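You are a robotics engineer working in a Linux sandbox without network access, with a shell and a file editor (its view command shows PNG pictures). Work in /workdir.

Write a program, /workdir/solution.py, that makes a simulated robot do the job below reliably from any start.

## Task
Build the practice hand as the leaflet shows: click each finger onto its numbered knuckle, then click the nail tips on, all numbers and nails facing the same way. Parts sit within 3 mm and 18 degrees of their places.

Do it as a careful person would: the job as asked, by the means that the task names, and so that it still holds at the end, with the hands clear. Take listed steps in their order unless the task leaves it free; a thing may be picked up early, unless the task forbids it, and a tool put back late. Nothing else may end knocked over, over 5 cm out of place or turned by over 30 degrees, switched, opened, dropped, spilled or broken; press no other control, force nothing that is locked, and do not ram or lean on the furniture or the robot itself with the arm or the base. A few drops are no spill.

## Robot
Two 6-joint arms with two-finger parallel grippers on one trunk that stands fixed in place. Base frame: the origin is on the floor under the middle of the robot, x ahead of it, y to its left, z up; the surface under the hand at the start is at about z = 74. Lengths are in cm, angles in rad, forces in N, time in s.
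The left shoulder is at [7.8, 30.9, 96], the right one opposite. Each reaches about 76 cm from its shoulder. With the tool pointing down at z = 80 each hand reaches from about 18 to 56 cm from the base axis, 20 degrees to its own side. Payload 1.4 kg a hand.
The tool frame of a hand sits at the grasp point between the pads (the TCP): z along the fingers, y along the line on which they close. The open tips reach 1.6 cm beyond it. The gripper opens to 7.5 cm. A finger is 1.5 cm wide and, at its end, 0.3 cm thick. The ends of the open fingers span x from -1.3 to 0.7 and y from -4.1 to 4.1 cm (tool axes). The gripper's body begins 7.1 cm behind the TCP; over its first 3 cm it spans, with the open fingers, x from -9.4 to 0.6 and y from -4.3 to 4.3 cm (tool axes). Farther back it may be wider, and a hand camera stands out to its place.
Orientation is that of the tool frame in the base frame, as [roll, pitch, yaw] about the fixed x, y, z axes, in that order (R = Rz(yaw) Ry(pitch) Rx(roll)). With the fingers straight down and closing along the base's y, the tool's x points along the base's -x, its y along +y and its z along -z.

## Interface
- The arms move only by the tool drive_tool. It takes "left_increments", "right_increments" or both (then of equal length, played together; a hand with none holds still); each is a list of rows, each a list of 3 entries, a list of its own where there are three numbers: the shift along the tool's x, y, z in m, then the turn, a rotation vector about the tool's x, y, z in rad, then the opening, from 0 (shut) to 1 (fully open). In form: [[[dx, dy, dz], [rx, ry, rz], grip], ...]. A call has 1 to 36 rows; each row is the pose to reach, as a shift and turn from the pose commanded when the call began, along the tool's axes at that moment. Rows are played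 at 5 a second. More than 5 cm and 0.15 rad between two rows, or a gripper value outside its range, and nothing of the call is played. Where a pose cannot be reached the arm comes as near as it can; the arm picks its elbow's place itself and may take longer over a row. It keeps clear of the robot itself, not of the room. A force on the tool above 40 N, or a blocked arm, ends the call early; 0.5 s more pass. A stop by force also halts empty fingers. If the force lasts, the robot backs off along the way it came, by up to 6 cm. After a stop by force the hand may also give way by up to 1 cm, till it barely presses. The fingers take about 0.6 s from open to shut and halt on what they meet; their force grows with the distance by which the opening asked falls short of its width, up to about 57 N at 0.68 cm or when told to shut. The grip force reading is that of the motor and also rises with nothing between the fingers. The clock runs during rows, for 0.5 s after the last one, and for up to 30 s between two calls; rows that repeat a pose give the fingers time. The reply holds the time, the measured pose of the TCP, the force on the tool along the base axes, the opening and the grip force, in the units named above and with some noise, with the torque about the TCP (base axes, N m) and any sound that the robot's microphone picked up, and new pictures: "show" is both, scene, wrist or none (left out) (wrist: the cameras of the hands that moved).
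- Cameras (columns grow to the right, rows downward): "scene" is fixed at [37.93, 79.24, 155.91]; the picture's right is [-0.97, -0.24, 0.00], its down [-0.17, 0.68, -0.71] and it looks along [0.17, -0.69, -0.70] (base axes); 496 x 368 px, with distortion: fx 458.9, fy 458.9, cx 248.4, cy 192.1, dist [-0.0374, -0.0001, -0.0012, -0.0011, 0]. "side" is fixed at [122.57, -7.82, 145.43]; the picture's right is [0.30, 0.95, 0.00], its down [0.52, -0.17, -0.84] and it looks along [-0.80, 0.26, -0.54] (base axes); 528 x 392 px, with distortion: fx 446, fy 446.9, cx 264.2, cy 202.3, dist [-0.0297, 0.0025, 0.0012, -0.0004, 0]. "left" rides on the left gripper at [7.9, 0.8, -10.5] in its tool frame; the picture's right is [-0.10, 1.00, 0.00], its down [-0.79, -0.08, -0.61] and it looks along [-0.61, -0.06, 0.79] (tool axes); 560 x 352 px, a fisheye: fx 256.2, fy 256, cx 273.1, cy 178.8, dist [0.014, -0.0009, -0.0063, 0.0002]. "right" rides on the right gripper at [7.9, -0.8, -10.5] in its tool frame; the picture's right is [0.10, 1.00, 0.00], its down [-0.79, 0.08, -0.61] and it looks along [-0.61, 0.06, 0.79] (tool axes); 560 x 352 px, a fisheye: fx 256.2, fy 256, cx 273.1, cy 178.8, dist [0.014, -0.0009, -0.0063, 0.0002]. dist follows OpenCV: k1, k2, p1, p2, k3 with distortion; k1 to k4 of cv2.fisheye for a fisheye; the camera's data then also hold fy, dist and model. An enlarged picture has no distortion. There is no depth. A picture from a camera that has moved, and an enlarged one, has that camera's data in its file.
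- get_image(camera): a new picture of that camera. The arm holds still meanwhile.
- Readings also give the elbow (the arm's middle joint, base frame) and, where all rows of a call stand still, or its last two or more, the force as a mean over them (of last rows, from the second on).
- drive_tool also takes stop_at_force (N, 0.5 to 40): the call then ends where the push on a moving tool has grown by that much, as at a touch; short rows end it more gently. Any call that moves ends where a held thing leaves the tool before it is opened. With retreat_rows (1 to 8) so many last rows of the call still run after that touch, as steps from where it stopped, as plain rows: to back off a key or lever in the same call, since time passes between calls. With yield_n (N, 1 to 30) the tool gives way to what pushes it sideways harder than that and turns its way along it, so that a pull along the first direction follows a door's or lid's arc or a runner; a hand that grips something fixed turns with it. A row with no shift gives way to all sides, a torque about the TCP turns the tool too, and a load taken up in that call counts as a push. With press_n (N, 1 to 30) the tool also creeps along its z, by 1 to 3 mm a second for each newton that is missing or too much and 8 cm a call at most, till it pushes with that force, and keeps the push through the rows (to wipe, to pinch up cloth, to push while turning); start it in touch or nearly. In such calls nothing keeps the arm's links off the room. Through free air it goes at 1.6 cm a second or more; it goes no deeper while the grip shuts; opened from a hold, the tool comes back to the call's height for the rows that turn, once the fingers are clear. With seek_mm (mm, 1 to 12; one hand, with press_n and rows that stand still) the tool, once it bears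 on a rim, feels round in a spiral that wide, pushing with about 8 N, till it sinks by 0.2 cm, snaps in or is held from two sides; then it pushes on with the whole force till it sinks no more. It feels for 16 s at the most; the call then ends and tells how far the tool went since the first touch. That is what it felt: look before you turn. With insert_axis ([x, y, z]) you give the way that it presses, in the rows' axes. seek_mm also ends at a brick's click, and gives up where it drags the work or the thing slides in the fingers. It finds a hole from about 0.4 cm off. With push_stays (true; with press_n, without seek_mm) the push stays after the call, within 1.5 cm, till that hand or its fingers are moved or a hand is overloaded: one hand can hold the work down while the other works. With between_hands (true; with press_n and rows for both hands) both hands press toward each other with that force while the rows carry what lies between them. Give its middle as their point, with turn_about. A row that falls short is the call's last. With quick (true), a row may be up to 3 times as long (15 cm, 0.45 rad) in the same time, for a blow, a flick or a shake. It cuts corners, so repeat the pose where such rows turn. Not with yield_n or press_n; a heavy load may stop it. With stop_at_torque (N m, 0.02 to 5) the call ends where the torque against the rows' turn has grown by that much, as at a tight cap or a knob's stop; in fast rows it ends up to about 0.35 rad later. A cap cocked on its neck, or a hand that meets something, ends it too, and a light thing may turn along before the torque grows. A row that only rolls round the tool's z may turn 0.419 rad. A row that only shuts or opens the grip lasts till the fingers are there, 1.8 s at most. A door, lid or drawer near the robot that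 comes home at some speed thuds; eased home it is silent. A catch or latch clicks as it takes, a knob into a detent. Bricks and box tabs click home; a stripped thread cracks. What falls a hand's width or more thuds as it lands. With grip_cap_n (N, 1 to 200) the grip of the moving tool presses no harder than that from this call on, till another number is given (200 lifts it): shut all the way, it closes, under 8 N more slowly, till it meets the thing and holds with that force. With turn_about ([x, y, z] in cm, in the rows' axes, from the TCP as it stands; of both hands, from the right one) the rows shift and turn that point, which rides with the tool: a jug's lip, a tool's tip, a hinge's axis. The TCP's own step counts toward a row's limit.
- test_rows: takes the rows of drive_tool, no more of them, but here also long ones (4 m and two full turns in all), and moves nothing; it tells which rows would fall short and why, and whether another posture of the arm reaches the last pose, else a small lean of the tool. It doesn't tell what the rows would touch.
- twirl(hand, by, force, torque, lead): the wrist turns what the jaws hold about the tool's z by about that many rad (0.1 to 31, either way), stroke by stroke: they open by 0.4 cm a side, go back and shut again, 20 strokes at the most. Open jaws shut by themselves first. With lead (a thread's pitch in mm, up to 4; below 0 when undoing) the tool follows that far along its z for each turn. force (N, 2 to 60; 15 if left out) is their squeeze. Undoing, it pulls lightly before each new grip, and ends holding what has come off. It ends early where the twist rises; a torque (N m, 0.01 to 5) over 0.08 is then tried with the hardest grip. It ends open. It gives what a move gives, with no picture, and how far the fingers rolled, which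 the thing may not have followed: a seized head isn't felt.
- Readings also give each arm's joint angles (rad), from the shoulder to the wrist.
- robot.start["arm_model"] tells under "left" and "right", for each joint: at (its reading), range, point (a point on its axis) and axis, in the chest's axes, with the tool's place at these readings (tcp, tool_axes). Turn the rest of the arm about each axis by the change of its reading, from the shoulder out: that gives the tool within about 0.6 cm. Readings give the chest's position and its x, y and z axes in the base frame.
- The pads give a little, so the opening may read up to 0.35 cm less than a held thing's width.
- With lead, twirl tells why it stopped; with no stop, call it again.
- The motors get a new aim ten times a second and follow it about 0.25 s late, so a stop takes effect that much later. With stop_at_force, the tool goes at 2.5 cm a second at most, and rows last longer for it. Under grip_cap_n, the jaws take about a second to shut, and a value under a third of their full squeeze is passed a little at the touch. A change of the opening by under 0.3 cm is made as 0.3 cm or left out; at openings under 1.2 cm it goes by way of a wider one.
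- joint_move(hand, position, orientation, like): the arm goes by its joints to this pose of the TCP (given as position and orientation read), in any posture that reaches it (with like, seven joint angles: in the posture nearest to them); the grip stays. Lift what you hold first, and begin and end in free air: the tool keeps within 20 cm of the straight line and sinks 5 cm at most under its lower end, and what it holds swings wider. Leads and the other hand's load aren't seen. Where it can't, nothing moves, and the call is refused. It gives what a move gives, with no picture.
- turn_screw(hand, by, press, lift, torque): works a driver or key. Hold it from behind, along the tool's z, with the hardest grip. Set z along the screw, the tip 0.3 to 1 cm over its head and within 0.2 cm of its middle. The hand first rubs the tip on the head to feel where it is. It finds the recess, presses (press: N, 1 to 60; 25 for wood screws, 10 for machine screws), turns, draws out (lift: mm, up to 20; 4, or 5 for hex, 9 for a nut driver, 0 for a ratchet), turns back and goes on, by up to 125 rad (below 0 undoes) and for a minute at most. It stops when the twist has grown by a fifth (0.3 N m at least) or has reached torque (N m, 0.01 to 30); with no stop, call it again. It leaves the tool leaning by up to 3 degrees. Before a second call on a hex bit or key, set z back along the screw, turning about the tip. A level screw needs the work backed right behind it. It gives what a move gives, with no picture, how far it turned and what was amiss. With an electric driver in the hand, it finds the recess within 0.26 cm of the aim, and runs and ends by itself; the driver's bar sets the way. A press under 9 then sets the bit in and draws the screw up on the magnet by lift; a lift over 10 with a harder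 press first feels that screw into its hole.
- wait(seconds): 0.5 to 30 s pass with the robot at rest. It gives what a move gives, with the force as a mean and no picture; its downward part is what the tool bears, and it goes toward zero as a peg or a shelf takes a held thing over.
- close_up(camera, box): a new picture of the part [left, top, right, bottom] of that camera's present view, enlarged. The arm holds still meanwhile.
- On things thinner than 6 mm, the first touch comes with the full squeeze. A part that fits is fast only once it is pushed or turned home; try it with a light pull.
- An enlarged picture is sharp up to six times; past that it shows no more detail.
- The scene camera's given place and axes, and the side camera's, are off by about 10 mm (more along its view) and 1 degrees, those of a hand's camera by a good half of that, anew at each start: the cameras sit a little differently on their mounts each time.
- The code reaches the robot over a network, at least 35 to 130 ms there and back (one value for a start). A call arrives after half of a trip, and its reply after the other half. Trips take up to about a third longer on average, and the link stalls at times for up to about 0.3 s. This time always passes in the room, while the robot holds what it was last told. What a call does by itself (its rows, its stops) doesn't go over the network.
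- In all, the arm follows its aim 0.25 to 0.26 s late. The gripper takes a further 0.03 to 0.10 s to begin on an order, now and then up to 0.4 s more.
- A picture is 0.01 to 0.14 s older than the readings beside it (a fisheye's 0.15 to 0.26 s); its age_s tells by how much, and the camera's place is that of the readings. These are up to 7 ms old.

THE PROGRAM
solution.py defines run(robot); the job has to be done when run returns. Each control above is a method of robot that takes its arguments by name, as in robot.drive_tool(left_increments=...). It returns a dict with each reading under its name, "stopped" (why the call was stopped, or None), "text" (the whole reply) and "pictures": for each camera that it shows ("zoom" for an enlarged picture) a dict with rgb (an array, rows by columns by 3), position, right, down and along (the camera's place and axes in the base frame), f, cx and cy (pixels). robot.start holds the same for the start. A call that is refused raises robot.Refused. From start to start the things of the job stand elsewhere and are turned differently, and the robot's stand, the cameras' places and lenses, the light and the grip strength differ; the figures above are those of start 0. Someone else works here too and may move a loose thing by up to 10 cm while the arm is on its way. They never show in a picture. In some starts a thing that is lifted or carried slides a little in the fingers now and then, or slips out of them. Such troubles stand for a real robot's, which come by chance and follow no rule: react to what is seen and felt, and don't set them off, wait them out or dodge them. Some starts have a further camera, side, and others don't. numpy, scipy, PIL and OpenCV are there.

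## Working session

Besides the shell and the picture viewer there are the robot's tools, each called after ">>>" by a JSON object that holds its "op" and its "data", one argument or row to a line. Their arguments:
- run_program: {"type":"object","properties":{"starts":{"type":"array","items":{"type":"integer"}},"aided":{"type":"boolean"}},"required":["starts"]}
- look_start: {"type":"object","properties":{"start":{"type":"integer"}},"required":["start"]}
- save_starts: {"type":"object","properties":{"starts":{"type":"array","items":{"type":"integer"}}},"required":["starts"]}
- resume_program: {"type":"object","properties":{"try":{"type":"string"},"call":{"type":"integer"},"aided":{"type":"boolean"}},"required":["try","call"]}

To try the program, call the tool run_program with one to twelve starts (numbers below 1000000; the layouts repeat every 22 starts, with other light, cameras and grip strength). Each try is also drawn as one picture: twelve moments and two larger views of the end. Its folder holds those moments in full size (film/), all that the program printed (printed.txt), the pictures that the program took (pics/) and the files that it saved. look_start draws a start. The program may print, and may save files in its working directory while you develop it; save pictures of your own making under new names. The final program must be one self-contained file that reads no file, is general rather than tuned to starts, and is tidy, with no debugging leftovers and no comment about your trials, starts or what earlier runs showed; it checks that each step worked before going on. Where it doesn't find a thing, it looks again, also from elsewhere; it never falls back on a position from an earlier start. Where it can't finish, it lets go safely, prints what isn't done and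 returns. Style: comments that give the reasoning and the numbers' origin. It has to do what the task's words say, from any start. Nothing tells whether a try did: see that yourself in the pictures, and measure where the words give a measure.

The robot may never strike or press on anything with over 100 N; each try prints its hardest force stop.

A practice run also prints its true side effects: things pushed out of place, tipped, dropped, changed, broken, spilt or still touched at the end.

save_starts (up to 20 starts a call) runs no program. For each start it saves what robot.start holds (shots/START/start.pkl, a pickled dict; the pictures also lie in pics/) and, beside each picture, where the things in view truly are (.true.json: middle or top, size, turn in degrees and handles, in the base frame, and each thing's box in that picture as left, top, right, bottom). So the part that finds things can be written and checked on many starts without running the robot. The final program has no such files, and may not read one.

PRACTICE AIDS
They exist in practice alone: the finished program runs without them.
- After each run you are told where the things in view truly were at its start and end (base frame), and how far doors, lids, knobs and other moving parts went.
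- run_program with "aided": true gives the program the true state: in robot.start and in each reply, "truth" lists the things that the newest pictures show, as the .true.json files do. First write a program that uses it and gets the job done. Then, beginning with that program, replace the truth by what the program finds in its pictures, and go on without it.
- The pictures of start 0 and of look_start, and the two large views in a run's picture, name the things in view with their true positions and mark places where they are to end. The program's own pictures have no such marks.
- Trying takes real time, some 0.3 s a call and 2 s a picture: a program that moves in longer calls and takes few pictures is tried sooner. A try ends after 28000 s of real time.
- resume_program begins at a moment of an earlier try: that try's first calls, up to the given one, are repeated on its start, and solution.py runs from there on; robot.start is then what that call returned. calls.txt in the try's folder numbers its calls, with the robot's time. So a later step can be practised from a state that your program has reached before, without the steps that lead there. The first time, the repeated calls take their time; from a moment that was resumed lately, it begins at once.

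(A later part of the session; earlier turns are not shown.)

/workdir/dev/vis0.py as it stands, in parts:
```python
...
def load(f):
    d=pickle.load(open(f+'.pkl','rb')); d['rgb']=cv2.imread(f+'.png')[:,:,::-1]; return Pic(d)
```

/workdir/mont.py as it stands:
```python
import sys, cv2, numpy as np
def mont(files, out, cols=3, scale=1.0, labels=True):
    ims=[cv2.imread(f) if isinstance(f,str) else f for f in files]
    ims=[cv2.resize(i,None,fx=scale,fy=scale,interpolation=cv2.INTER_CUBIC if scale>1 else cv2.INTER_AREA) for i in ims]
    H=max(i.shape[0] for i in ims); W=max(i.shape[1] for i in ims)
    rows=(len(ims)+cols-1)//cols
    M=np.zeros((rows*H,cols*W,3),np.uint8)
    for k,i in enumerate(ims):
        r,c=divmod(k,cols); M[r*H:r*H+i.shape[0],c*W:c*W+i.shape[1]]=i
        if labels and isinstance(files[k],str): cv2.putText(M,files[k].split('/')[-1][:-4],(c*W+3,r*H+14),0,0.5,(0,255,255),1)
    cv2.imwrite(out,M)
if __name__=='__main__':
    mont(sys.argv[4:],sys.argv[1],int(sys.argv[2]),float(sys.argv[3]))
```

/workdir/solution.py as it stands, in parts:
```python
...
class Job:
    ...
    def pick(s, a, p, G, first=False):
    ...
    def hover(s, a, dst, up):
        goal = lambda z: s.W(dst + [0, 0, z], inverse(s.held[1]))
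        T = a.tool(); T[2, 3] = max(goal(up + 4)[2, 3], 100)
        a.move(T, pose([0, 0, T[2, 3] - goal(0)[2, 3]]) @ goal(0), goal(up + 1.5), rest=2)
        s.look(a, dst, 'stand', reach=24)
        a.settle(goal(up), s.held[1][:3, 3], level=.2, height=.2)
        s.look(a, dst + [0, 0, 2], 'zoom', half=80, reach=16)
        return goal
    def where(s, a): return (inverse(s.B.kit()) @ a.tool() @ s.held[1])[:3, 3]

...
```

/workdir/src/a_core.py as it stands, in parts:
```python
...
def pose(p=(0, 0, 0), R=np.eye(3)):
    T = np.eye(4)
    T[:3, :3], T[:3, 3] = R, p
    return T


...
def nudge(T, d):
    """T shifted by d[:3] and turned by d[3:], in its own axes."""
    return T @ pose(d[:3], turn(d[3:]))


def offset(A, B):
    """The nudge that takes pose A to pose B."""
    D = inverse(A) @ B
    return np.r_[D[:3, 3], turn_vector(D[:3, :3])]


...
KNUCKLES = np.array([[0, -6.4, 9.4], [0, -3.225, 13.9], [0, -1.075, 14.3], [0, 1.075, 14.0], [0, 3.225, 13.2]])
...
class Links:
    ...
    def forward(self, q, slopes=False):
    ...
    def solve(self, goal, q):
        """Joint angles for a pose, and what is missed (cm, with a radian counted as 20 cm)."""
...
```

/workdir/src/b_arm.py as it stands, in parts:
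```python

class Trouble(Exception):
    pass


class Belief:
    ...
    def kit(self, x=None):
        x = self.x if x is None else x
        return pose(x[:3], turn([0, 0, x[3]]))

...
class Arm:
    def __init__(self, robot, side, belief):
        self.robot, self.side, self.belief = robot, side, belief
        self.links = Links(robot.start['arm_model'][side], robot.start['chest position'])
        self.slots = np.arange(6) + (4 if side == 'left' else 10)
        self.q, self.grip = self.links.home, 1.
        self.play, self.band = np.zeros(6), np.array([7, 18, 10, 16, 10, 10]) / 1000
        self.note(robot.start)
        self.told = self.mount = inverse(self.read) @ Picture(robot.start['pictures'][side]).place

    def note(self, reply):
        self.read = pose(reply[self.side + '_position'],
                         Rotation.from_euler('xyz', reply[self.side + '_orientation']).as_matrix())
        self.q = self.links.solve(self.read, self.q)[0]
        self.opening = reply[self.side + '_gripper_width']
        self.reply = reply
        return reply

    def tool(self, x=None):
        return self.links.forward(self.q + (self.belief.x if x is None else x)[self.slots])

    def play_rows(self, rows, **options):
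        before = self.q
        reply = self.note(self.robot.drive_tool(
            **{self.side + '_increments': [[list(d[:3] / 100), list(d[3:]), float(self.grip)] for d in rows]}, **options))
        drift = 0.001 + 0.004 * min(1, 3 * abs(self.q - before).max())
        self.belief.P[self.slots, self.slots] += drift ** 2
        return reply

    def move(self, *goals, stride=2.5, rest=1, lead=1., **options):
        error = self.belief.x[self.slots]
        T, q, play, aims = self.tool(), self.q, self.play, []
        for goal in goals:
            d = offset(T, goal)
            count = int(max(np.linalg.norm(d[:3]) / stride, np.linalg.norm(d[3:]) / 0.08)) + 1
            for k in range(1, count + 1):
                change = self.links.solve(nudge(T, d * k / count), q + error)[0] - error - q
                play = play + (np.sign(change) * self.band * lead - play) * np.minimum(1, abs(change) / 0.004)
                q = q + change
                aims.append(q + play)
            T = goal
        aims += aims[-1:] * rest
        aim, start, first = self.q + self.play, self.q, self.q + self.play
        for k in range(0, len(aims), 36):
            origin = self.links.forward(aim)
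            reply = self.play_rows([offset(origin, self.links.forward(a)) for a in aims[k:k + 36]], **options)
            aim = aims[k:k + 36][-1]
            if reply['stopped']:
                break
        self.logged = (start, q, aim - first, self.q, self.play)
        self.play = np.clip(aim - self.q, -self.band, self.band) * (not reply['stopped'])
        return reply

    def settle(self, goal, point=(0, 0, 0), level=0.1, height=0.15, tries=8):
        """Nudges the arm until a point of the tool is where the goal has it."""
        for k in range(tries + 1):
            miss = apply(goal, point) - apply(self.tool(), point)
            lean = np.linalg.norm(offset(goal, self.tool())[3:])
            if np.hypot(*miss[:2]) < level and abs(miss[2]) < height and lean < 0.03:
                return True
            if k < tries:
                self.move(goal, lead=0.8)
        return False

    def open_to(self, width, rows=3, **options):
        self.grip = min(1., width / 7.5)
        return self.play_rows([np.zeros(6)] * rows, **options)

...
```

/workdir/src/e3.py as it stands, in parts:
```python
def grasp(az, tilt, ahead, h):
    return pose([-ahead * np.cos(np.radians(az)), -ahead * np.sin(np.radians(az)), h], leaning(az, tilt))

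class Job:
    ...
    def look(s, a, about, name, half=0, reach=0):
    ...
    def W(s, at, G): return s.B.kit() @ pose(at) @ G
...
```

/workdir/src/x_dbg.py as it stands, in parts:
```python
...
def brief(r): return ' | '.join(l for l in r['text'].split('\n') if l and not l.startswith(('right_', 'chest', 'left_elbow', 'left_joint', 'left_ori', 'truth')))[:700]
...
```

View /workdir/pics/a.png

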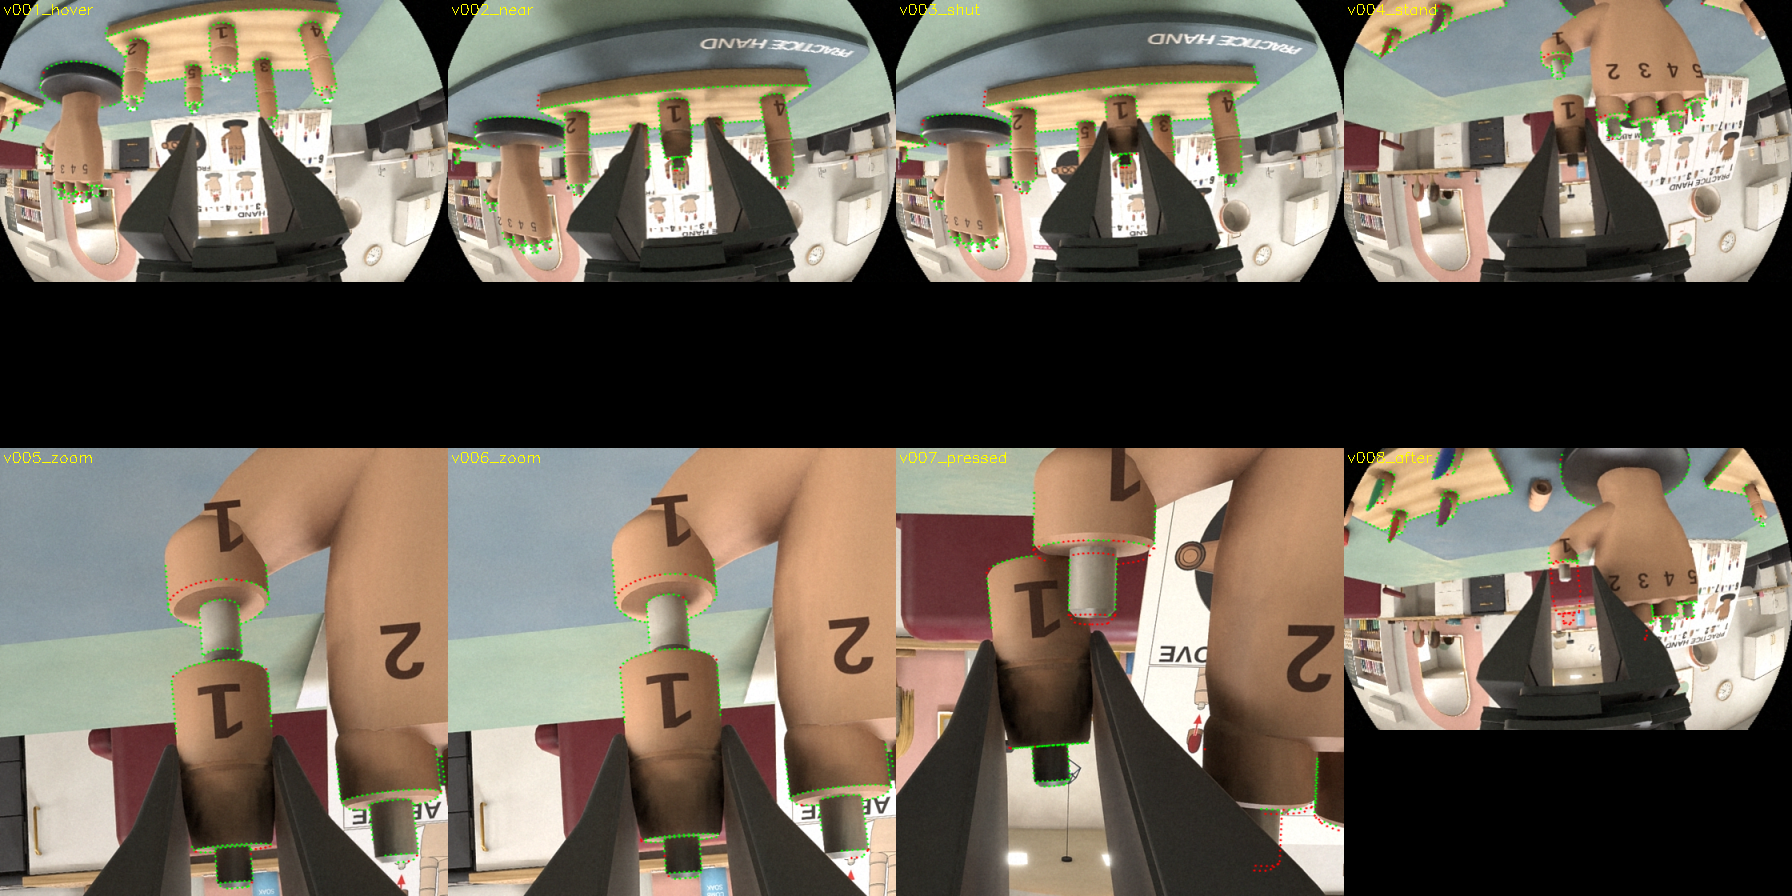

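```bash
cd /workdir && python3 - <<'E'
s=open('src/e3.py').read()
open('src/ej.py','w').write(s[:s.index('def run')])
E
cat > src/e4.py <<'E'
def run(robot):
    j = Job(robot); a = j.L; G = grasp(-30, 45, .6, 1.63); a.grip = 0
    at = np.array([-9., 4, 0.]); log = []
    a.move(j.W(at + [0, 0, 16], G), j.W(at + [0, 0, 6], G), rest=2)
    j.look(a, [0, 0, 3], 'h', reach=40)
    a.settle(j.W(at + [0, 0, 2], G), level=.3, height=.3)
    aim = [a.q + a.play]
    def cmd(q, n=1, rest=2, **kw):
        o = a.links.forward(aim[0]); rows = [offset(o, a.links.forward(aim[0] + (q - aim[0]) * k / n)) for k in range(1, n + 1)]
        r = a.play_rows(rows + rows[-1:] * rest, **kw); aim[0] = q
        T, J = a.links.forward(a.q, True); J[:3] /= 100
        w = np.r_[r.get('left_mean force', r['left_force']), r['left_ft_torque']]
        log.append((q, a.q, w, J)); pickle.dump(log, open('press.pkl', 'wb'))
        print('e', ((q - a.q) * 1000).round(), 'tau', -J.T @ w, 'w', w, 'p', T[:3, 3], r['stopped'])
    q0 = a.links.solve(j.W(at + [0, 0, -.8], G), a.q)[0] - j.B.x[a.slots]
    cmd(q0, 5)
    q0 = a.q.copy(); J = a.links.forward(q0, True)[1]; J[:3] /= 100
    K = np.array([80, 80, 80, 30, 30, 30.])
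    for F in (0, 4, 8, 12, 16, 20, 12, 4, 12):
        cmd(q0 + J.T @ [0, 0, -F, 0, 0, 0] / K, 2)
    base = q0 + J.T @ [0, 0, -12, 0, 0, 0] / K
    for k in range(6):
        for s in (1, -1, 0):
            cmd(base + np.eye(6)[k] * s * (.015 if k < 3 else .04), 2)
    cmd(q0, 3); a.play *= 0
    a.move(j.W(at + [0, 0, 4], G))
    # push the stand's disc and the finger block sideways
    for name, p0, p1 in (('disc', [-8.2, 0, .5], [-4.5, 0, .5]), ('block', [-10.5, 15.5, .5], [-6.8, 15.5, .5])):
        G = grasp(0, 45, 1.3, 1.63)
        a.move(j.W(np.add(p0, [0, 0, 4]), G)); a.settle(j.W(np.add(p0, [0, 0, 4]), G)); j.look(a, p0, 'h', reach=20); a.settle(j.W(p0, G), level=.3)
        r = a.move(j.W(p1, G), stride=.5, stop_at_force=20); print(name, brief(r))
        a.move(j.W(np.add(p0, [0, 0, 0.5]), G), j.W(np.add(p0, [0, 0, 4]), G))
E
cat src/a_core.py src/b_arm.py src/x_dbg.py src/ej.py src/e4.py > solution.py
```

```text
(no output)
```

>>> {"op": "run_program", "data": {
  "starts": [3],
  "aided": true
}}

```text
start 3: the program ran to its end; ended at 64 s after 46 calls; force stops 0; side effects: none; picture: runs/009_start3/film.png
truly, at the start (base frame, cm): practice hand stand middle [52.0, 14.2, 82.5], turned -89.0 degrees; practice thumb middle [45.4, 33.8, 78.4], turned -89.0 degrees; red nail tip middle [51.6, -8.6, 78.0], turned -89.0 degrees; practice index finger middle [45.5, 26.8, 79.1], turned -89.0 degrees; blue nail tip middle [45.9, 1.8, 78.0], turned -89.0 degrees; practice middle finger middle [50.9, 37.4, 79.6], turned -89.0 degrees; yellow nail tip middle [46.1, -12.2, 78.0], turned -89.0 degrees; practice ring finger middle [45.2, 40.8, 79.3], turned -89.0 degrees; green nail tip middle [46.0, -5.2, 78.0], turned -89.0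 degrees; practice little finger middle [51.0, 30.4, 78.6], turned -89.0 degrees; purple nail tip middle [51.5, -1.6, 78.0], turned -89.0 degrees; nail peg block middle [48.8, -5.1, 75.8], turned -89.0 degrees; scrap tray middle [48.5, -27.5, 75.2], turned -90.0 degrees; finger peg block middle [48.2, 33.9, 76.0], turned -89.0 degrees
truly, at the end (base frame, cm): practice hand stand middle [52.0, 14.2, 82.5], turned -89.0 degrees; practice thumb middle [45.4, 33.8, 78.4], turned -89.0 degrees; red nail tip middle [51.6, -8.6, 78.0], turned -89.0 degrees; practice index finger middle [45.5, 26.8, 79.1], turned -89.0 degrees; blue nail tip middle [45.9, 1.8, 78.0], turned -89.0 degrees; practice middle finger middle [50.9, 37.4, 79.6], turned -89.0 degrees; yellow nail tip middle [46.1, -12.2, 78.0], turned -89.0 degrees; practice ring finger middle [45.2, 40.8, 79.3], turned -89.0 degrees; green nail tip middle [46.0, -5.2, 78.0], turned -89.0 degrees; practice little finger middle [51.0, 30.4, 78.6], turned -89.0 degrees; purple nail tip middle [51.5, -1.6, 78.0], turned -89.0 degrees; finger peg block middle [48.2, 33.9, 76.0], turned -89.0 degrees; practice hand board middle [57.0, 15.0, 74.4], turned -89.0 degrees; nail peg block middle [48.8, -5.1, 75.8], turned -89.0 degrees; scrap tray middle [48.5, -27.5, 75.2], turned -90.0 degrees; practice hand leaflet middle [85.0, 36.0, 87.3], turned -90.0 degrees
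.18 0.05 0.03] w [ 0.19  0.19  7.82  0.   -0.02 -0.01] p [42.96 18.25 76.23] None
e [ -8.  38.  22. 153.   5.  -8.] tau [0.12 2.76 1.87 1.16 0.04 0.05] w [ 0.19  0.35  7.21 -0.03 -0.1  -0.03] p [42.86 18.22 76.22] None
e [-6. 34. 24. 84.  6. -5.] tau [ 0.1   2.45  1.7   0.99  0.06 -0.01] w [ 0.42  0.17  6.53 -0.03  0.04 -0.01] p [43.1  18.24 76.28] None
e [ -5.  33.  23. 126.   8.  -5.] tau [-0.05  2.39  1.32  0.9   0.11  0.04] w [-0.87  0.25  6.69 -0.02 -0.1  -0.04] p [43.05 18.24 76.25] None
e [ -6.  34.  23. 128.  22.  -6.] tau [-0.02  2.7   1.91  1.17  0.13 -0.  ] w [ 0.41 -0.07  6.9  -0.09 -0.05 -0.04] p [43.22 18.62 76.26] None
e [ -3.  33.  22. 122.  11.  -5.] tau [-0.12  2.39  1.58  1.01  0.18 -0.04] w [-0.16 -0.34  6.21 -0.07 -0.11  0.02] p [42.74 17.69 76.24] None
e [ -6.  33.  25. 120.  19.  -6.] tau [0.09 2.31 1.31 0.89 0.08 0.03] w [-0.68  0.56  6.39 -0.06 -0.11 -0.04] p [42.95 18.03 76.23] None
e [ -5.  34.  26. 116.  20.   3.] tau [-0.02  2.78  1.97  1.21  0.13  0.05] w [ 0.4  -0.01  7.04 -0.04 -0.11 -0.06] p [42.89 17.95 76.24] None
e [ -6.  35.  26. 117.  21. -15.] tau [ 0.05  2.51  1.85  1.1   0.08 -0.04] w [ 0.6  -0.14  6.34 -0.07 -0.04  0.03] p [43.03 18.14 76.27] None
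e [ -8.  34.  25. 120.  17.  -2.] tau [0.13 2.53 1.62 1.04 0.07 0.06] w [-0.11  0.54  6.68 -0.06 -0.11 -0.06] p [42.97 18.01 76.25] None
e [-4. -7. -9. 40.  5. -2.] tau [-0.01 -0.95 -0.85 -0.43 -0.   -0.07] w [-0.79  0.09 -2.32 -0.06 -0.04  0.05] p [42.96 18.31 76.45] None
 look h q 0.73 tcp [-9.48  0.1   5.85] corr [ 0.14  0.14 -0.2 ] dq [-25.   0.   2.   5. -48. -48.]
disc time: 55.2 | left_position: [44.66, 14.3, 76.7] | left_force: [-11.0, 0.2, 9.5] | left_ft_torque: [-0.06, -0.1, 0.09] | left_gripper_width: 0.0 | left_grasp_force: 42.8 | left joints allow a turn about the tool's z of: [2.443, -1.571]
 look h q 0.76 tcp [-11.91  14.95   6.26] corr [-0.06 -0.46  0.14] dq [-20.  -6.   6.   3. -59. -40.]
   STOPPED stopped in row 4 (left hand): the force on the tool changed by as much as was asked; the commanded pose now lies on the row's line, as far along as the tool got
block time: 62.3 | left_position: [40.22, 30.44, 76.56] | left_force: [-0.4, 1.1, 1.4] | left_ft_torque: [-0.01, 0.05, 0.03] | left_gripper_width: 0.0 | left_grasp_force: 43.4 | left joints allow a turn about the tool's z of: [2.094, -2.094] | stopped in row 4 (left hand): the force on the tool changed by as much as was asked; the commanded pose now lies on the row's line, as far along as the tool got
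```

```bash
cd /workdir && cat runs/009_start3/printed.txt | cut -c1-220; python3 - <<'E'
import pickle,numpy as np
np.set_printoptions(precision=2,suppress=True,linewidth=200)
L=pickle.load(open('runs/009_start3/press.pkl','rb'))
e=np.array([a-b for a,b,w,J in L]); t=np.array([-J.T@w for a,b,w,J in L])
for k in range(6): print(k,np.polyfit(e[:,k],t[:,k],1))
E
```

```text
calib 0.7488083911786849
 look h q 0.79 tcp [-9.71  4.57  7.44] corr [-0.19  0.35  0.11] dq [-21.  -9.   4.  12. -45. -34.]
e [ -2.  30.  -0. -16.  -1.  -0.] tau [ 0.44  2.44  0.2   0.28 -0.03  0.03] w [-4.07  2.58  9.51  0.01  0.13 -0.05] p [42.78 18.61 76.36] None
e [ 1.  3. -3.  2.  3.  2.] tau [ 0.53  0.4  -0.03 -0.02 -0.17  0.05] w [-0.47  1.69  1.83  0.    0.1  -0.04] p [42.77 18.63 76.44] None
e [-1. 20.  7. 25.  0. -0.] tau [ 0.33  1.06  0.56  0.34 -0.1   0.08] w [-0.2   1.1   3.2   0.01  0.01 -0.05] p [42.72 18.62 76.39] None
e [-1. 36. 16. 51.  4.  0.] tau [ 0.38  2.39  1.81  0.99 -0.1   0.04] w [1.   0.7  6.26 0.01 0.04 0.01] p [42.68 18.59 76.34] None
e [-7. 47. 24. 90.  3. -4.] tau [0.24 3.31 2.21 1.29 0.03 0.06] w [ 0.35  0.7   9.09 -0.01  0.04 -0.06] p [42.69 18.35 76.27] None
e [ -7.  58.  28. 134.   5.  -3.] tau [ 0.28  4.28  2.96  1.74 -0.01  0.05] w [ 0.73  0.5  11.5   0.03  0.02  0.01] p [42.72 18.36 76.17] None
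e [ -9.  70.  34. 169.  12.  -4.] tau [0.15 4.59 2.88 1.8  0.14 0.02] w [-0.23  0.58 12.71 -0.06 -0.02 -0.04] p [42.61 18.2  76.06] None
e [ -7.  36.  18. 128.  10.  -4.] tau [-0.03  2.35  1.14  0.83  0.09  0.03] w [-1.4   0.4   6.9   0.   -0.11 -0.01] p [42.91 18.18 76.26] None
e [-7.  2.  4. 76.  4. -3.] tau [-0.06  0.38 -0.09  0.05  0.09  0.02] w [-1.15  0.36  1.52 -0.04 -0.05 -0.06] p [43.12 18.2  76.37] None
e [ -7.  38.  26. 112.   9.  -3.] tau [0.11 2.79 2.26 1.27 0.03 0.03] w [ 1.46 -0.14  6.81  0.    0.   -0.01] p [43.   18.2  76.29] None
e [ -3.  36.  26. 114.   8.  -6.] tau [ 0.43  3.27  2.37  1.39 -0.07  0.04] w [ 1.01  0.84  8.45 -0.03 -0.01  0.  ] p [42.87 17.8  76.25] None
e [-11.  36.  25. 114.  13.  -4.] tau [-0.21  3.07  2.36  1.35  0.18 -0.01] w [ 0.99 -0.88  7.71  0.    0.    0.  ] p [43.07 18.54 76.24] None
e [ -6.  37.  25. 114.   7.  -6.] tau [0.24 2.72 2.09 1.19 0.01 0.07] w [ 1.21  0.42  6.83 -0.02  0.01 -0.06] p [42.99 18.26 76.26] None
e [ -6.  50.  22. 121.   7.  -6.] tau [ 0.15  3.41  2.02  1.26  0.1  -0.02] w [-0.53  0.59  9.72 -0.05  0.04 -0.01] p [42.97 18.26 76.22] None
e [ -6.  24.  23. 114.   7.  -5.] tau [ 0.35  1.96  1.79  1.01 -0.1   0.06] w [ 1.76  0.42  4.27 -0.03 -0.07 -0.01] p [42.95 18.25 76.29] None
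e [ -8.  37.  23. 116.   7.  -6.] tau [0.21 2.96 1.8  1.12 0.01 0.04] w [-0.28  0.69  8.27  0.   -0.01 -0.01] p [42.93 18.19 76.25] None
e [ -5.  37.  34. 122.  10.  -6.] tau [-0.02  3.18  2.55  1.44  0.12  0.01] w [ 1.5  -0.45  7.83 -0.03  0.01 -0.03] p [42.87 18.26 76.24] None
e [ -8.  38.  17. 101.   4.  -6.] tau [ 0.35  2.22  0.79  0.66 -0.04  0.03] w [-2.02  1.62  6.97 -0.06 -0.11 -0.01] p [43.05 18.2  76.29] None
e [ -6.  36.  24. 117.   7.  -7.] tau [0.08 2.92 1.96 1.18 0.05 0.03] w [ 0.19  0.19  7.82  0.   -0.02 -0.01] p [42.96 18.25 76.23] None
e [ -8.  38.  22. 153.   5.  -8.] tau [0.12 2.76 1.87 1.16 0.04 0.05] w [ 0.19  0.35  7.21 -0.03 -0.1  -0.03] p [42.86 18.22 76.22] None
e [-6. 34. 24. 84.  6. -5.] tau [ 0.1   2.45  1.7   0.99  0.06 -0.01] w [ 0.42  0.17  6.53 -0.03  0.04 -0.01] p [43.1  18.24 76.28] None
e [ -5.  33.  23. 126.   8.  -5.] tau [-0.05  2.39  1.32  0.9   0.11  0.04] w [-0.87  0.25  6.69 -0.02 -0.1  -0.04] p [43.05 18.24 76.25] None
e [ -6.  34.  23. 128.  22.  -6.] tau [-0.02  2.7   1.91  1.17  0.13 -0.  ] w [ 0.41 -0.07  6.9  -0.09 -0.05 -0.04] p [43.22 18.62 76.26] None
e [ -3.  33.  22. 122.  11.  -5.] tau [-0.12  2.39  1.58  1.01  0.18 -0.04] w [-0.16 -0.34  6.21 -0.07 -0.11  0.02] p [42.74 17.69 76.24] None
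e [ -6.  33.  25. 120.  19.  -6.] tau [0.09 2.31 1.31 0.89 0.08 0.03] w [-0.68  0.56  6.39 -0.06 -0.11 -0.04] p [42.95 18.03 76.23] None
e [ -5.  34.  26. 116.  20.   3.] tau [-0.02  2.78  1.97  1.21  0.13  0.05] w [ 0.4  -0.01  7.04 -0.04 -0.11 -0.06] p [42.89 17.95 76.24] None
e [ -6.  35.  26. 117.  21. -15.] tau [ 0.05  2.51  1.85  1.1   0.08 -0.04] w [ 0.6  -0.14  6.34 -0.07 -0.04  0.03] p [43.03 18.14 76.27] None
e [ -8.  34.  25. 120.  17.  -2.] tau [0.13 2.53 1.62 1.04 0.07 0.06] w [-0.11  0.54  6.68 -0.06 -0.11 -0.06] p [42.97 18.01 76.25] None
e [-4. -7. -9. 40.  5. -2.] tau [-0.01 -0.95 -0.85 -0.43 -0.   -0.07] w [-0.79  0.09 -2.32 -0.06 -0.04  0.05] p [42.96 18.31 76.45] None
 look h q 0.73 tcp [-9.48  0.1   5.85] corr [ 0.14  0.14 -0.2 ] dq [-25.   0.   2.   5. -48. -48.]
disc time: 55.2 | left_position: [44.66, 14.3, 76.7] | left_force: [-11.0, 0.2, 9.5] | left_ft_torque: [-0.06, -0.1, 0.09] | left_gripper_width: 0.0 | left_grasp_force: 42.8 | left joints allow a turn about the tool's z 
 look h q 0.76 tcp [-11.91  14.95   6.26] corr [-0.06 -0.46  0.14] dq [-20.  -6.   6.   3. -59. -40.]
   STOPPED stopped in row 4 (left hand): the force on the tool changed by as much as was asked; the commanded pose now lies on the row's line, as far along as the tool got
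block time: 62.3 | left_position: [40.22, 30.44, 76.56] | left_force: [-0.4, 1.1, 1.4] | left_ft_torque: [-0.01, 0.05, 0.03] | left_gripper_width: 0.0 | left_grasp_force: 43.4 | left joints allow a turn about the tool's 
0 [33.94  0.33]
1 [70.63  0.11]
2 [81.44 -0.04]
3 [9.21 0.04]
4 [ 8.71 -0.04]
5 [3.71 0.04]
```

```bash
cd /workdir && python3 - <<'E'
s=open('src/b_arm.py').read()
a=s.index("    def move(self"); b=s.index("    def settle")
s=s[:a]+'''    def steer(self, aims, **options):
        """Plays joint aims as rows."""
        for k in range(0, len(aims), 36):
            part, origin = aims[k:k + 36], self.links.forward(self.aim)
            reply = self.play_rows([offset(origin, self.links.forward(a)) for a in part], **options)
            self.aim = self.q if reply['stopped'] else part[-1]
            if reply['stopped']:
                break
        return reply

    def move(self, *goals, stride=2.5, rest=1, lead=1., free=True, **options):
        error = self.belief.x[self.slots]
        T, q, play, aims = self.tool(), self.q, self.aim - self.q, []
        for goal in goals:
            d = offset(T, goal)
            count = int(max(np.linalg.norm(d[:3]) / stride, np.linalg.norm(d[3:]) / 0.08)) + 1
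            for k in range(1, count + 1):
                change = self.links.solve(nudge(T, d * k / count), q + error)[0] - error - q
                play = play + (np.sign(change) * self.band * lead - play) * np.minimum(1, abs(change) / 0.004)
                q = q + change
                aims.append(q + play)
            T = goal
        start, first = self.q, self.aim
        reply = self.steer(aims + aims[-1:] * rest, **options)
        self.logged = (start, q, aims[-1] - first, self.q, first - start)
        if free:
            self.aim = self.q + np.clip(self.aim - self.q, -self.band, self.band)
        return reply

    def press(self, goal, force, rest=2):
        """Holds the tool at the goal while the soft joints are wound up to give a force at the TCP."""
        error = self.belief.x[self.slots]
        q = self.links.solve(goal, self.q + error)[0]
        aim = q - error + self.links.forward(q, True)[1][:3].T @ force / 100 / STIFFNESS
        d = offset(self.links.forward(self.aim), self.links.forward(aim))
        count = int(max(np.linalg.norm(d[:3]) / 2, np.linalg.norm(d[3:]) / 0.08)) + 1
        return self.steer([self.aim + (aim - self.aim) * min(1, k / count) for k in range(1, count + rest + 1)])

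'''+s[b:]
s=s.replace("self.play, self.band = np.zeros(6), np.array","self.band = np.array").replace("        self.note(robot.start)\n","        self.note(robot.start)\n        self.aim = self.q\n")
s=s.replace("class Trouble","STIFFNESS = np.array([80, 80, 80, 10, 10, 10.])\n\n\nclass Trouble")
open('src/b_arm.py','w').write(s)
E
cat > src/e5.py <<'E'
def run(robot):
    j = Job(robot); a = j.L
    for i, G, offs in [(0, grasp(0, 45, .7, 3.0), [(0,0),(.1,0),(-.1,0),(0,.1),(0,-.1),(.2,0),(-.2,0),(0,.2),(0,-.2),(.3,0),(-.3,0),(0,.3),(0,-.3),(0,0)]), (1, grasp(-30, 45, .6, 4.), [(0,0)])]:
        print('PART', i)
        j.pick(a, ('f', i), G, first=i == 0)
        dst = KNUCKLES[i]; goal = j.hover(a, dst, 1.7)
        for n, off in enumerate(offs):
            o = pose(j.B.kit()[:3, :3] @ np.r_[off, 0])
            a.settle(o @ goal(1.5), j.held[1][:3, 3], level=.05, height=.15); w0 = j.where(a) - dst
            r = a.move(o @ goal(0), stride=.3, rest=2, free=False)
            print('OFF', off, 'from', w0, 'to', j.where(a) - dst, r['left_force'], 'heard' in r['text'])
            if n < len(offs) - 1:
                a.press(a.tool(), np.zeros(3), rest=0)
                a.move(o @ goal(1.7), stride=.5)
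                if n % 4 == 0: j.look(a, dst + [0, 0, 2], 'zoom', half=80, reach=8)
        j.look(a, dst + [0, 0, 2], 'on', half=80, reach=12)
        if j.where(a)[2] - dst[2] < .8:
            for F in (3, 6, 9, 12, 15, 18, 21, 24, 27):
                r = a.press(goal(0), np.array([0, 0, -F])); print(F, j.where(a) - dst, brief(r))
                if 'click' in r['text']: break
            r = a.press(goal(0), np.zeros(3)); print(brief(r))
        j.look(a, dst + [0, 0, 2], 'pressed', half=80, reach=12)
        r = a.open_to(2.8); print(brief(r))
        j.at[('f', i)] = dst; j.held = None
        a.move(pose([0, 0, 5.]) @ a.tool(), stride=1., rest=2)
        j.look(a, dst, 'after', reach=20)
        T = a.tool(); T[2, 3] = 101; a.move(T)
E
cat src/a_core.py src/b_arm.py src/x_dbg.py src/ej.py src/e5.py > solution.py
```

```text
(no output)
```

>>> {"op": "run_program", "data": {
  "starts": [3],
  "aided": true
}}

```text
start 3: the program ran to its end; ended at 212 s after 184 calls; force stops 0; side effects: none; picture: runs/010_start3/film.png
truly, at the start (base frame, cm): practice hand stand middle [52.0, 14.2, 82.5], turned -89.0 degrees; practice thumb middle [45.4, 33.8, 78.4], turned -89.0 degrees; red nail tip middle [51.6, -8.6, 78.0], turned -89.0 degrees; practice index finger middle [45.5, 26.8, 79.1], turned -89.0 degrees; blue nail tip middle [45.9, 1.8, 78.0], turned -89.0 degrees; practice middle finger middle [50.9, 37.4, 79.6], turned -89.0 degrees; yellow nail tip middle [46.1, -12.2, 78.0], turned -89.0 degrees; practice ring finger middle [45.2, 40.8, 79.3], turned -89.0 degrees; green nail tip middle [46.0, -5.2, 78.0], turned -89.0 degrees; practice little finger middle [51.0, 30.4, 78.6], turned -89.0 degrees; purple nail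 tip middle [51.5, -1.6, 78.0], turned -89.0 degrees; nail peg block middle [48.8, -5.1, 75.8], turned -89.0 degrees; scrap tray middle [48.5, -27.5, 75.2], turned -90.0 degrees; finger peg block middle [48.2, 33.9, 76.0], turned -89.0 degrees
truly, at the end (base frame, cm): practice hand stand middle [52.0, 14.2, 82.5], turned -89.0 degrees; practice thumb middle [52.1, 8.5, 86.4], turned -89.0 degrees; red nail tip middle [51.6, -8.6, 78.0], turned -89.0 degrees; practice index finger middle [53.7, 5.9, 75.7], turned -111.0 degrees; blue nail tip middle [45.9, 1.8, 78.0], turned -89.0 degrees; practice middle finger middle [50.8, 37.4, 79.6], turned -89.0 degrees; yellow nail tip middle [46.1, -12.2, 78.0], turned -89.0 degrees; practice ring finger middle [45.2, 40.8, 79.3], turned -89.0 degrees; green nail tip middle [46.0, -5.2, 78.0], turned -89.0 degrees; practice little finger middle [50.9, 30.4, 78.6], turned -89.0 degrees; purple nail tip middle [51.5, -1.6, 78.0], turned -89.0 degrees; practice hand board middle [57.0, 15.0, 74.4], turned -89.0 degrees; nail peg block middle [48.8, -5.1, 75.8], turned -89.0 degrees; scrap tray middle [48.5, -27.5, 75.2], turned -90.0 degrees; finger peg block middle [48.1, 33.9, 76.0], turned -89.0 degrees; practice hand leaflet middle [85.0, 36.0, 87.3], turned -90.0 degrees
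row 1: the arm can't take that pose from this posture; short by 0.0 cm and 0.052 rad) | left joints allow a turn about the tool's z of: [2.618, -1.571] | stops so far: 3
 look after q 0.75 tcp [-1.76 -6.02 15.72] corr [ 0.    0.1  -0.11] dq [-24.  -1.   8.   2. -51. -53.]
PART 1
 look hover q 0.79 tcp [-6.65 11.67 10.95] corr [ 0.03 -0.32  0.23] dq [-21.  -4.   1.  12. -60. -39.]
 look near q 0.73 tcp [-6.77 12.34  5.46] corr [0.03 0.01 0.04] dq [-22.  -4.   2.   9. -62. -39.]
  settled True
time: 192.6 | left_position: [45.15, 27.17, 80.08] | left_force: [0.7, -0.5, 2.3] | left_mean force: [0.22, -0.15, 2.15] | left_ft_torque: [0.0, 0.13, 0.07] | left_gripper_width: 1.7 | left_grasp_force: 59.0 | left joints allow a turn about the tool's z of: [1.745, -2.443] | stops so far: 3
 look shut q 0.71 tcp [-6.79 12.33  5.47] corr [-0.03 -0.01  0.01] dq [-22.  -5.   3.   9. -61. -38.]
  grasp err [-0.09 -0.04 -0.07 -0.    0.02 -0.  ]
time: 194.5 | left_position: [45.14, 27.17, 82.31] | left_force: [0.0, -0.6, -2.9] | left_ft_torque: [-0.02, -0.02, -0.01] | left_gripper_width: 1.7 | left_grasp_force: 59.3 | left joints allow a turn about the tool's z of: [1.745, -2.443] | stops so far: 3
 look stand q 0.80 tcp [-0.32 -2.92 20.77] corr [ 0.05  0.34 -0.14] dq [-26.  -4.   3.  13. -55. -47.]
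 look zoom q 0.70 tcp [-0.72 -3.06 19.37] corr [-0.04 -0.17 -0.09] dq [-23.  -2.   3.  12. -58. -50.]
   part q 0.86 moved [0.07 0.05 0.06] [-1.24 -2.15 -0.  ] sd [0.05 0.03 0.03] base in kit [-0.19 -3.33 15.36] rot [-1.07 -1.73 -0.37]
OFF (0, 0) from [-0.01  0.    1.6 ] to [ 0.9  -0.38  1.22] [2.6, -1.4, 5.0] False
 look on q 0.70 tcp [ 0.27 -3.34 19.15] corr [-0.04  0.07  0.03] dq [-25.  -4.   4.  15. -61. -52.]
   part q 0.88 moved [0.01 0.   0.01] [-0.28 -0.85 -0.  ] sd [0.05 0.03 0.03] base in kit [ 0.85 -3.6  15.15] rot [-1.27 -3.03 -0.12]
 look pressed q 0.15 tcp [ 0.26 -3.38 19.14] corr [-0.    0.    0.01] dq [-25.  -4.   3.  16. -60. -51.]
   part q 0.88 moved [0.01 0.   0.01] [-0.28 -0.49 -0.03] sd [0.05 0.03 0.03] base in kit [ 0.85 -3.64 15.15] rot [-1.56 -3.53 -0.15]
time: 208.6 | left_position: [52.5, 11.04, 93.83] | left_force: [1.1, 0.1, 3.7] | left_mean force: [0.29, 0.0, 2.15] | left_ft_torque: [0.02, -0.01, -0.01] | left_gripper_width: 2.81 | left_grasp_force: 0.0 | left joints allow a turn about the tool's z of: [1.92, -2.094] | heard: thud | stops so far: 3
 look after q 0.56 tcp [ 0.28 -3.3  24.32] corr [ 0.06 -0.03 -0.07] dq [-23.  -2.   4.  12. -56. -49.]
```

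```bash
cd /workdir && cat runs/010_start3/printed.txt | cut -c1-330 | sed 's/| left joints allow[^]]*]//'
```

```text
calib 0.7488083911786849
PART 0
 look hover q 0.76 tcp [-7.19 18.94 10.21] corr [-0.14  0.09  0.05] dq [-22.  -6.   1.  13. -57. -31.]
 look near q 0.73 tcp [-6.96 18.95  4.43] corr [0.17 0.02 0.14] dq [-22.  -6.  -2.   9. -57. -32.]
  settled True
time: 11.9 | left_position: [44.69, 33.66, 79.05] | left_force: [0.1, 1.2, 3.2] | left_mean force: [-0.61, 0.57, 2.34] | left_ft_torque: [0.0, 0.06, -0.04] | left_gripper_width: 1.89 | left_grasp_force: 59.3 
 look shut q 0.71 tcp [-7.11 18.94  4.28] corr [-0.14  0.   -0.12] dq [-23.  -5.   1.  10. -57. -33.]
  grasp err [ 0.1   0.05  0.12 -0.    0.   -0.  ]
time: 13.6 | left_position: [44.62, 33.66, 81.18] | left_force: [-1.2, 0.4, -1.9] | left_ft_torque: [0.02, -0.07, 0.01] | left_gripper_width: 1.89 | left_grasp_force: 59.5 
 look stand q 0.77 tcp [-0.49 -6.32 14.84] corr [ 0.16  0.32 -0.21] dq [-27.   0.  -1.  13. -56. -54.]
 look zoom q 0.72 tcp [-0.88 -6.54 13.76] corr [-0.04 -0.02 -0.09] dq [-26.   1.   2.   9. -55. -51.]
   part q 0.79 moved [ 0.09 -0.03 -0.  ] [-0.03 -0.44 -0.01] sd [0.02 0.01 0.  ] base in kit [ 0.03 -6.52 10.88] rot [-0.16 -0.52  0.1 ]
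OFF (0, 0) from [0.02 0.04 1.5 ] to [ 0.28 -0.02  0.95] [-1.4, -0.1, 8.2] False
 look zoom q 0.72 tcp [-1.14 -6.54 13.65] corr [-0.08 -0.13 -0.11] dq [-23.   4.   3.   8. -55. -50.]
   part q 0.78 moved [ 0.01 -0.   -0.  ] [ 0.04 -0.06 -0.  ] sd [0.02 0.01 0.  ] base in kit [-0.28 -6.51 10.75] rot [ 0.31  0.55 -0.28]
OFF (0.1, 0) from [0.1  0.   1.53] to [ 0.33 -0.09  0.94] [-1.5, 0.6, 6.0] False
OFF (-0.1, 0) from [-0.18 -0.05  1.49] to [ 0.14 -0.09  0.78] [-1.4, -0.7, 4.8] False
OFF (0, 0.1) from [-0.19  0.22  1.36] to [ 0.13  0.02 -0.03] [-1.2, 0.5, 2.4] False
OFF (0, -0.1) from [-0.02 -0.09  1.44] to [ 0.05 -0.13 -0.03] [0.5, -1.2, 2.7] False
 look zoom q 0.71 tcp [-1.05 -6.31 14.18] corr [0.09 0.14 0.11] dq [-26.   1.   4.   6. -52. -51.]
   part q 0.80 moved [ 0.02  0.   -0.  ] [ 0.04 -0.16 -0.02] sd [0.02 0.01 0.  ] base in kit [-0.14 -6.27 11.29] rot [ 0.26 -0.32  0.14]
OFF (0.2, 0) from [ 0.16 -0.    1.38] to [0.35 0.03 0.95] [-3.3, -0.2, 8.1] False
OFF (-0.2, 0) from [-0.23 -0.03  1.45] to [0.2  0.05 0.06] [1.3, -0.5, 2.8] False
OFF (0, 0.2) from [0.08 0.11 1.54] to [0.22 0.11 0.07] [0.3, -0.4, 3.5] False
OFF (0, -0.2) from [ 0.02 -0.23  1.49] to [ 0.72 -0.56  1.12] [-0.3, -0.4, 4.8] False
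 look zoom q 0.72 tcp [-1.43 -6.73 13.57] corr [-0.12 -0.21 -0.04] dq [-21.   2.   4.   6. -54. -50.]
   part q 0.78 moved [-0.  0.  0.] [ 0.08  0.   -0.01] sd [0.02 0.01 0.  ] base in kit [-0.59 -6.71 10.66] rot [ 0.14  0.9  -0.41]
OFF (0.3, 0) from [ 0.36 -0.04  1.53] to [ 1.02 -0.36  1.05] [-1.1, -0.8, 4.7] False
OFF (-0.3, 0) from [-0.25 -0.02  1.6 ] to [-0.01 -0.17  0.11] [0.3, -0.3, 1.1] False
OFF (0, 0.3) from [-0.    0.33  1.47] to [0.16 0.01 0.87] [-1.7, -0.5, 4.4] False
OFF (0, -0.3) from [-0.02 -0.29  1.53] to [ 0.19 -0.17  0.9 ] [-1.3, -1.1, 7.0] False
 look zoom q 0.73 tcp [-1.18 -6.51 13.94] corr [-0.06 -0.    0.02] dq [-20.  -1.   8.   3. -51. -52.]
   part q 0.78 moved [ 0.01 -0.01 -0.01] [-0.01  0.04  0.  ] sd [0.02 0.01 0.  ] base in kit [-0.3  -6.46 11.03] rot [ 0.52  0.39 -0.02]
OFF (0, 0) from [0.02 0.03 1.39] to [-0.   -0.05  0.15] [0.5, -1.3, 1.8] False
 look on q 0.62 tcp [-0.96 -6.42 12.44] corr [ 0.04  0.07 -0.05] dq [-21.   1.   6.   4. -50. -52.]
   part q 0.79 moved [-0.03  0.01  0.01] [ 0.02 -0.03  0.01] sd [0.02 0.01 0.  ] base in kit [-0.08 -6.4   9.55] rot [-0.07 -0.21  0.1 ]
3 [-0.03  0.05  0.01] time: 161.1 | left_position: [51.27, 8.0, 87.61] | left_force: [1.1, -0.6, 2.0] | left_mean force: [2.12, -1.38, 0.85] | left_ft_torque: [0.02, -0.03, 0.01] | left_gripper_width: 1.86 | left_grasp_force: 59.1 
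6 [-0.09 -0.05 -0.1 ] time: 162.4 | left_position: [51.21, 7.9, 87.5] | left_force: [1.3, -0.8, 3.2] | left_mean force: [1.11, -0.63, 3.89] | left_ft_torque: [0.01, -0.01, 0.02] | left_gripper_width: 1.86 | left_grasp_force: 59.0 
9 [-0.15 -0.01 -0.22] time: 163.7 | left_position: [51.17, 7.94, 87.38] | left_force: [-0.7, 1.4, 6.6] | left_mean force: [0.37, -0.06, 6.44] | left_ft_torque: [0.02, -0.06, 0.05] | left_gripper_width: 1.86 | left_grasp_force: 58.5 
12 [-0.28 -0.   -0.36] time: 165.1 | left_position: [51.06, 7.95, 87.24] | left_force: [-0.6, -0.5, 9.8] | left_mean force: [-0.24, 0.05, 9.82] | left_ft_torque: [-0.02, -0.05, -0.05] | left_gripper_width: 1.86 | left_grasp_force: 59.0 
15 [-0.38 -0.01 -0.48] time: 166.4 | left_position: [50.98, 7.94, 87.13] | left_force: [0.2, -0.2, 12.5] | left_mean force: [0.11, 0.26, 12.01] | left_ft_torque: [-0.01, -0.08, -0.05] | left_gripper_width: 1.86 | left_grasp_force: 58.9 
18 [-0.43 -0.06 -0.63] time: 167.8 | left_position: [50.92, 7.89, 86.98] | left_force: [2.0, -1.1, 15.2] | left_mean force: [2.09, -1.16, 15.45] | left_ft_torque: [0.18, 0.03, -0.01] | left_gripper_width: 1.86 | left_grasp_force: 59.3  | heard: snap
21 [-0.01 -0.1  -0.12] time: 169.7 | left_position: [51.28, 7.85, 87.48] | left_force: [-0.6, -0.4, 3.3] | left_mean force: [1.14, 0.15, 17.27] | left_ft_torque: [0.05, 0.03, -0.01] | left_gripper_width: 1.86 | left_grasp_force: 58.9  | stops so far: 1 | stopped in
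24 [ 0.01 -0.07 -0.14] time: 172.9 | left_position: [51.28, 7.87, 87.46] | left_force: [-1.8, 1.0, 5.7] | left_mean force: [1.54, -0.82, 21.25] | left_ft_torque: [-0.01, 0.08, 0.04] | left_gripper_width: 1.86 | left_grasp_force: 58.8  | stops so far: 2 | stopped in
27 [ 0.02 -0.06 -0.16] time: 176.3 | left_position: [51.28, 7.88, 87.43] | left_force: [-2.7, 0.5, 6.2] | left_mean force: [0.87, -0.35, 23.44] | left_ft_torque: [-0.05, 0.18, -0.01] | left_gripper_width: 1.86 | left_grasp_force: 59.2  | stops so far: 3 | stopped i
time: 177.5 | left_position: [51.3, 7.93, 87.47] | left_force: [-3.6, 1.1, 1.3] | left_mean force: [-3.44, 2.64, 0.86] | left_ft_torque: [-0.08, -0.16, 0.0] | left_gripper_width: 1.86 | left_grasp_force: 58.5  | stops so far: 3
 look pressed q 0.55 tcp [-0.87 -6.41 12.33] corr [0.09 0.04 0.19] dq [-22.  -2.   5.   4. -49. -52.]
   part q 0.82 moved [-0. -0. -0.] [0.03 0.18 0.01] sd [0.06 0.01 0.  ] base in kit [ 0.02 -6.4   9.43] rot [-0.06 -0.12  0.09]
time: 180.0 | left_position: [51.31, 7.95, 87.53] | left_force: [-0.6, 1.3, -0.6] | left_mean force: [-0.01, -0.04, 0.08] | left_ft_torque: [0.01, -0.02, -0.01] | left_gripper_width: 2.86 | left_grasp_force: 0.0 | left hand out of reach, approached as far as the arm can: row 1 (row 1: the arm can't take that pose from this postu
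 look after q 0.75 tcp [-1.76 -6.02 15.72] corr [ 0.    0.1  -0.11] dq [-24.  -1.   8.   2. -51. -53.]
PART 1
 look hover q 0.79 tcp [-6.65 11.67 10.95] corr [ 0.03 -0.32  0.23] dq [-21.  -4.   1.  12. -60. -39.]
 look near q 0.73 tcp [-6.77 12.34  5.46] corr [0.03 0.01 0.04] dq [-22.  -4.   2.   9. -62. -39.]
  settled True
time: 192.6 | left_position: [45.15, 27.17, 80.08] | left_force: [0.7, -0.5, 2.3] | left_mean force: [0.22, -0.15, 2.15] | left_ft_torque: [0.0, 0.13, 0.07] | left_gripper_width: 1.7 | left_grasp_force: 59.0  | stops so far: 3
 look shut q 0.71 tcp [-6.79 12.33  5.47] corr [-0.03 -0.01  0.01] dq [-22.  -5.   3.   9. -61. -38.]
  grasp err [-0.09 -0.04 -0.07 -0.    0.02 -0.  ]
time: 194.5 | left_position: [45.14, 27.17, 82.31] | left_force: [0.0, -0.6, -2.9] | left_ft_torque: [-0.02, -0.02, -0.01] | left_gripper_width: 1.7 | left_grasp_force: 59.3  | stops so far: 3
 look stand q 0.80 tcp [-0.32 -2.92 20.77] corr [ 0.05  0.34 -0.14] dq [-26.  -4.   3.  13. -55. -47.]
 look zoom q 0.70 tcp [-0.72 -3.06 19.37] corr [-0.04 -0.17 -0.09] dq [-23.  -2.   3.  12. -58. -50.]
   part q 0.86 moved [0.07 0.05 0.06] [-1.24 -2.15 -0.  ] sd [0.05 0.03 0.03] base in kit [-0.19 -3.33 15.36] rot [-1.07 -1.73 -0.37]
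OFF (0, 0) from [-0.01  0.    1.6 ] to [ 0.9  -0.38  1.22] [2.6, -1.4, 5.0] False
 look on q 0.70 tcp [ 0.27 -3.34 19.15] corr [-0.04  0.07  0.03] dq [-25.  -4.   4.  15. -61. -52.]
   part q 0.88 moved [0.01 0.   0.01] [-0.28 -0.85 -0.  ] sd [0.05 0.03 0.03] base in kit [ 0.85 -3.6  15.15] rot [-1.27 -3.03 -0.12]
 look pressed q 0.15 tcp [ 0.26 -3.38 19.14] corr [-0.    0.    0.01] dq [-25.  -4.   3.  16. -60. -51.]
   part q 0.88 moved [0.01 0.   0.01] [-0.28 -0.49 -0.03] sd [0.05 0.03 0.03] base in kit [ 0.85 -3.64 15.15] rot [-1.56 -3.53 -0.15]
time: 208.6 | left_position: [52.5, 11.04, 93.83] | left_force: [1.1, 0.1, 3.7] | left_mean force: [0.29, 0.0, 2.15] | left_ft_torque: [0.02, -0.01, -0.01] | left_gripper_width: 2.81 | left_grasp_force: 0.0  | heard: thud | stops so far: 3
 look after q 0.56 tcp [ 0.28 -3.3  24.32] corr [ 0.06 -0.03 -0.07] dq [-23.  -2.   4.  12. -56. -49.]
```

```bash
cd /workdir && grep -E "^(18|21|24|27) |out of reach" runs/010_start3/printed.txt | cut -c250-; python3 mont.py pics/a.png 4 0.8 runs/010_start3/v01[0-2]*.png runs/010_start3/v01[6-9]*.png runs/010_start3/v020*.png
```

```text
allow a turn about the tool's z of: [2.618, -1.571] | heard: snap
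llow a turn about the tool's z of: [2.618, -1.571] | stops so far: 1 | stopped in row 4 (left hand): the arm was blocked; the commanded pose is now the measured one
llow a turn about the tool's z of: [2.618, -1.571] | stops so far: 2 | stopped in row 11 (left hand): the arm was blocked; the commanded pose is now the measured one
allow a turn about the tool's z of: [2.618, -1.571] | stops so far: 3 | stopped in row 12 (left hand): the arm was blocked; the commanded pose is now the measured one
as far as the arm can: row 1 (row 1: the arm can't take that pose from this posture; short by 0.0 cm and 0.052 rad) | left joints allow a turn about the tool's z of: [2.618, -1.571] | stops so far: 3
```

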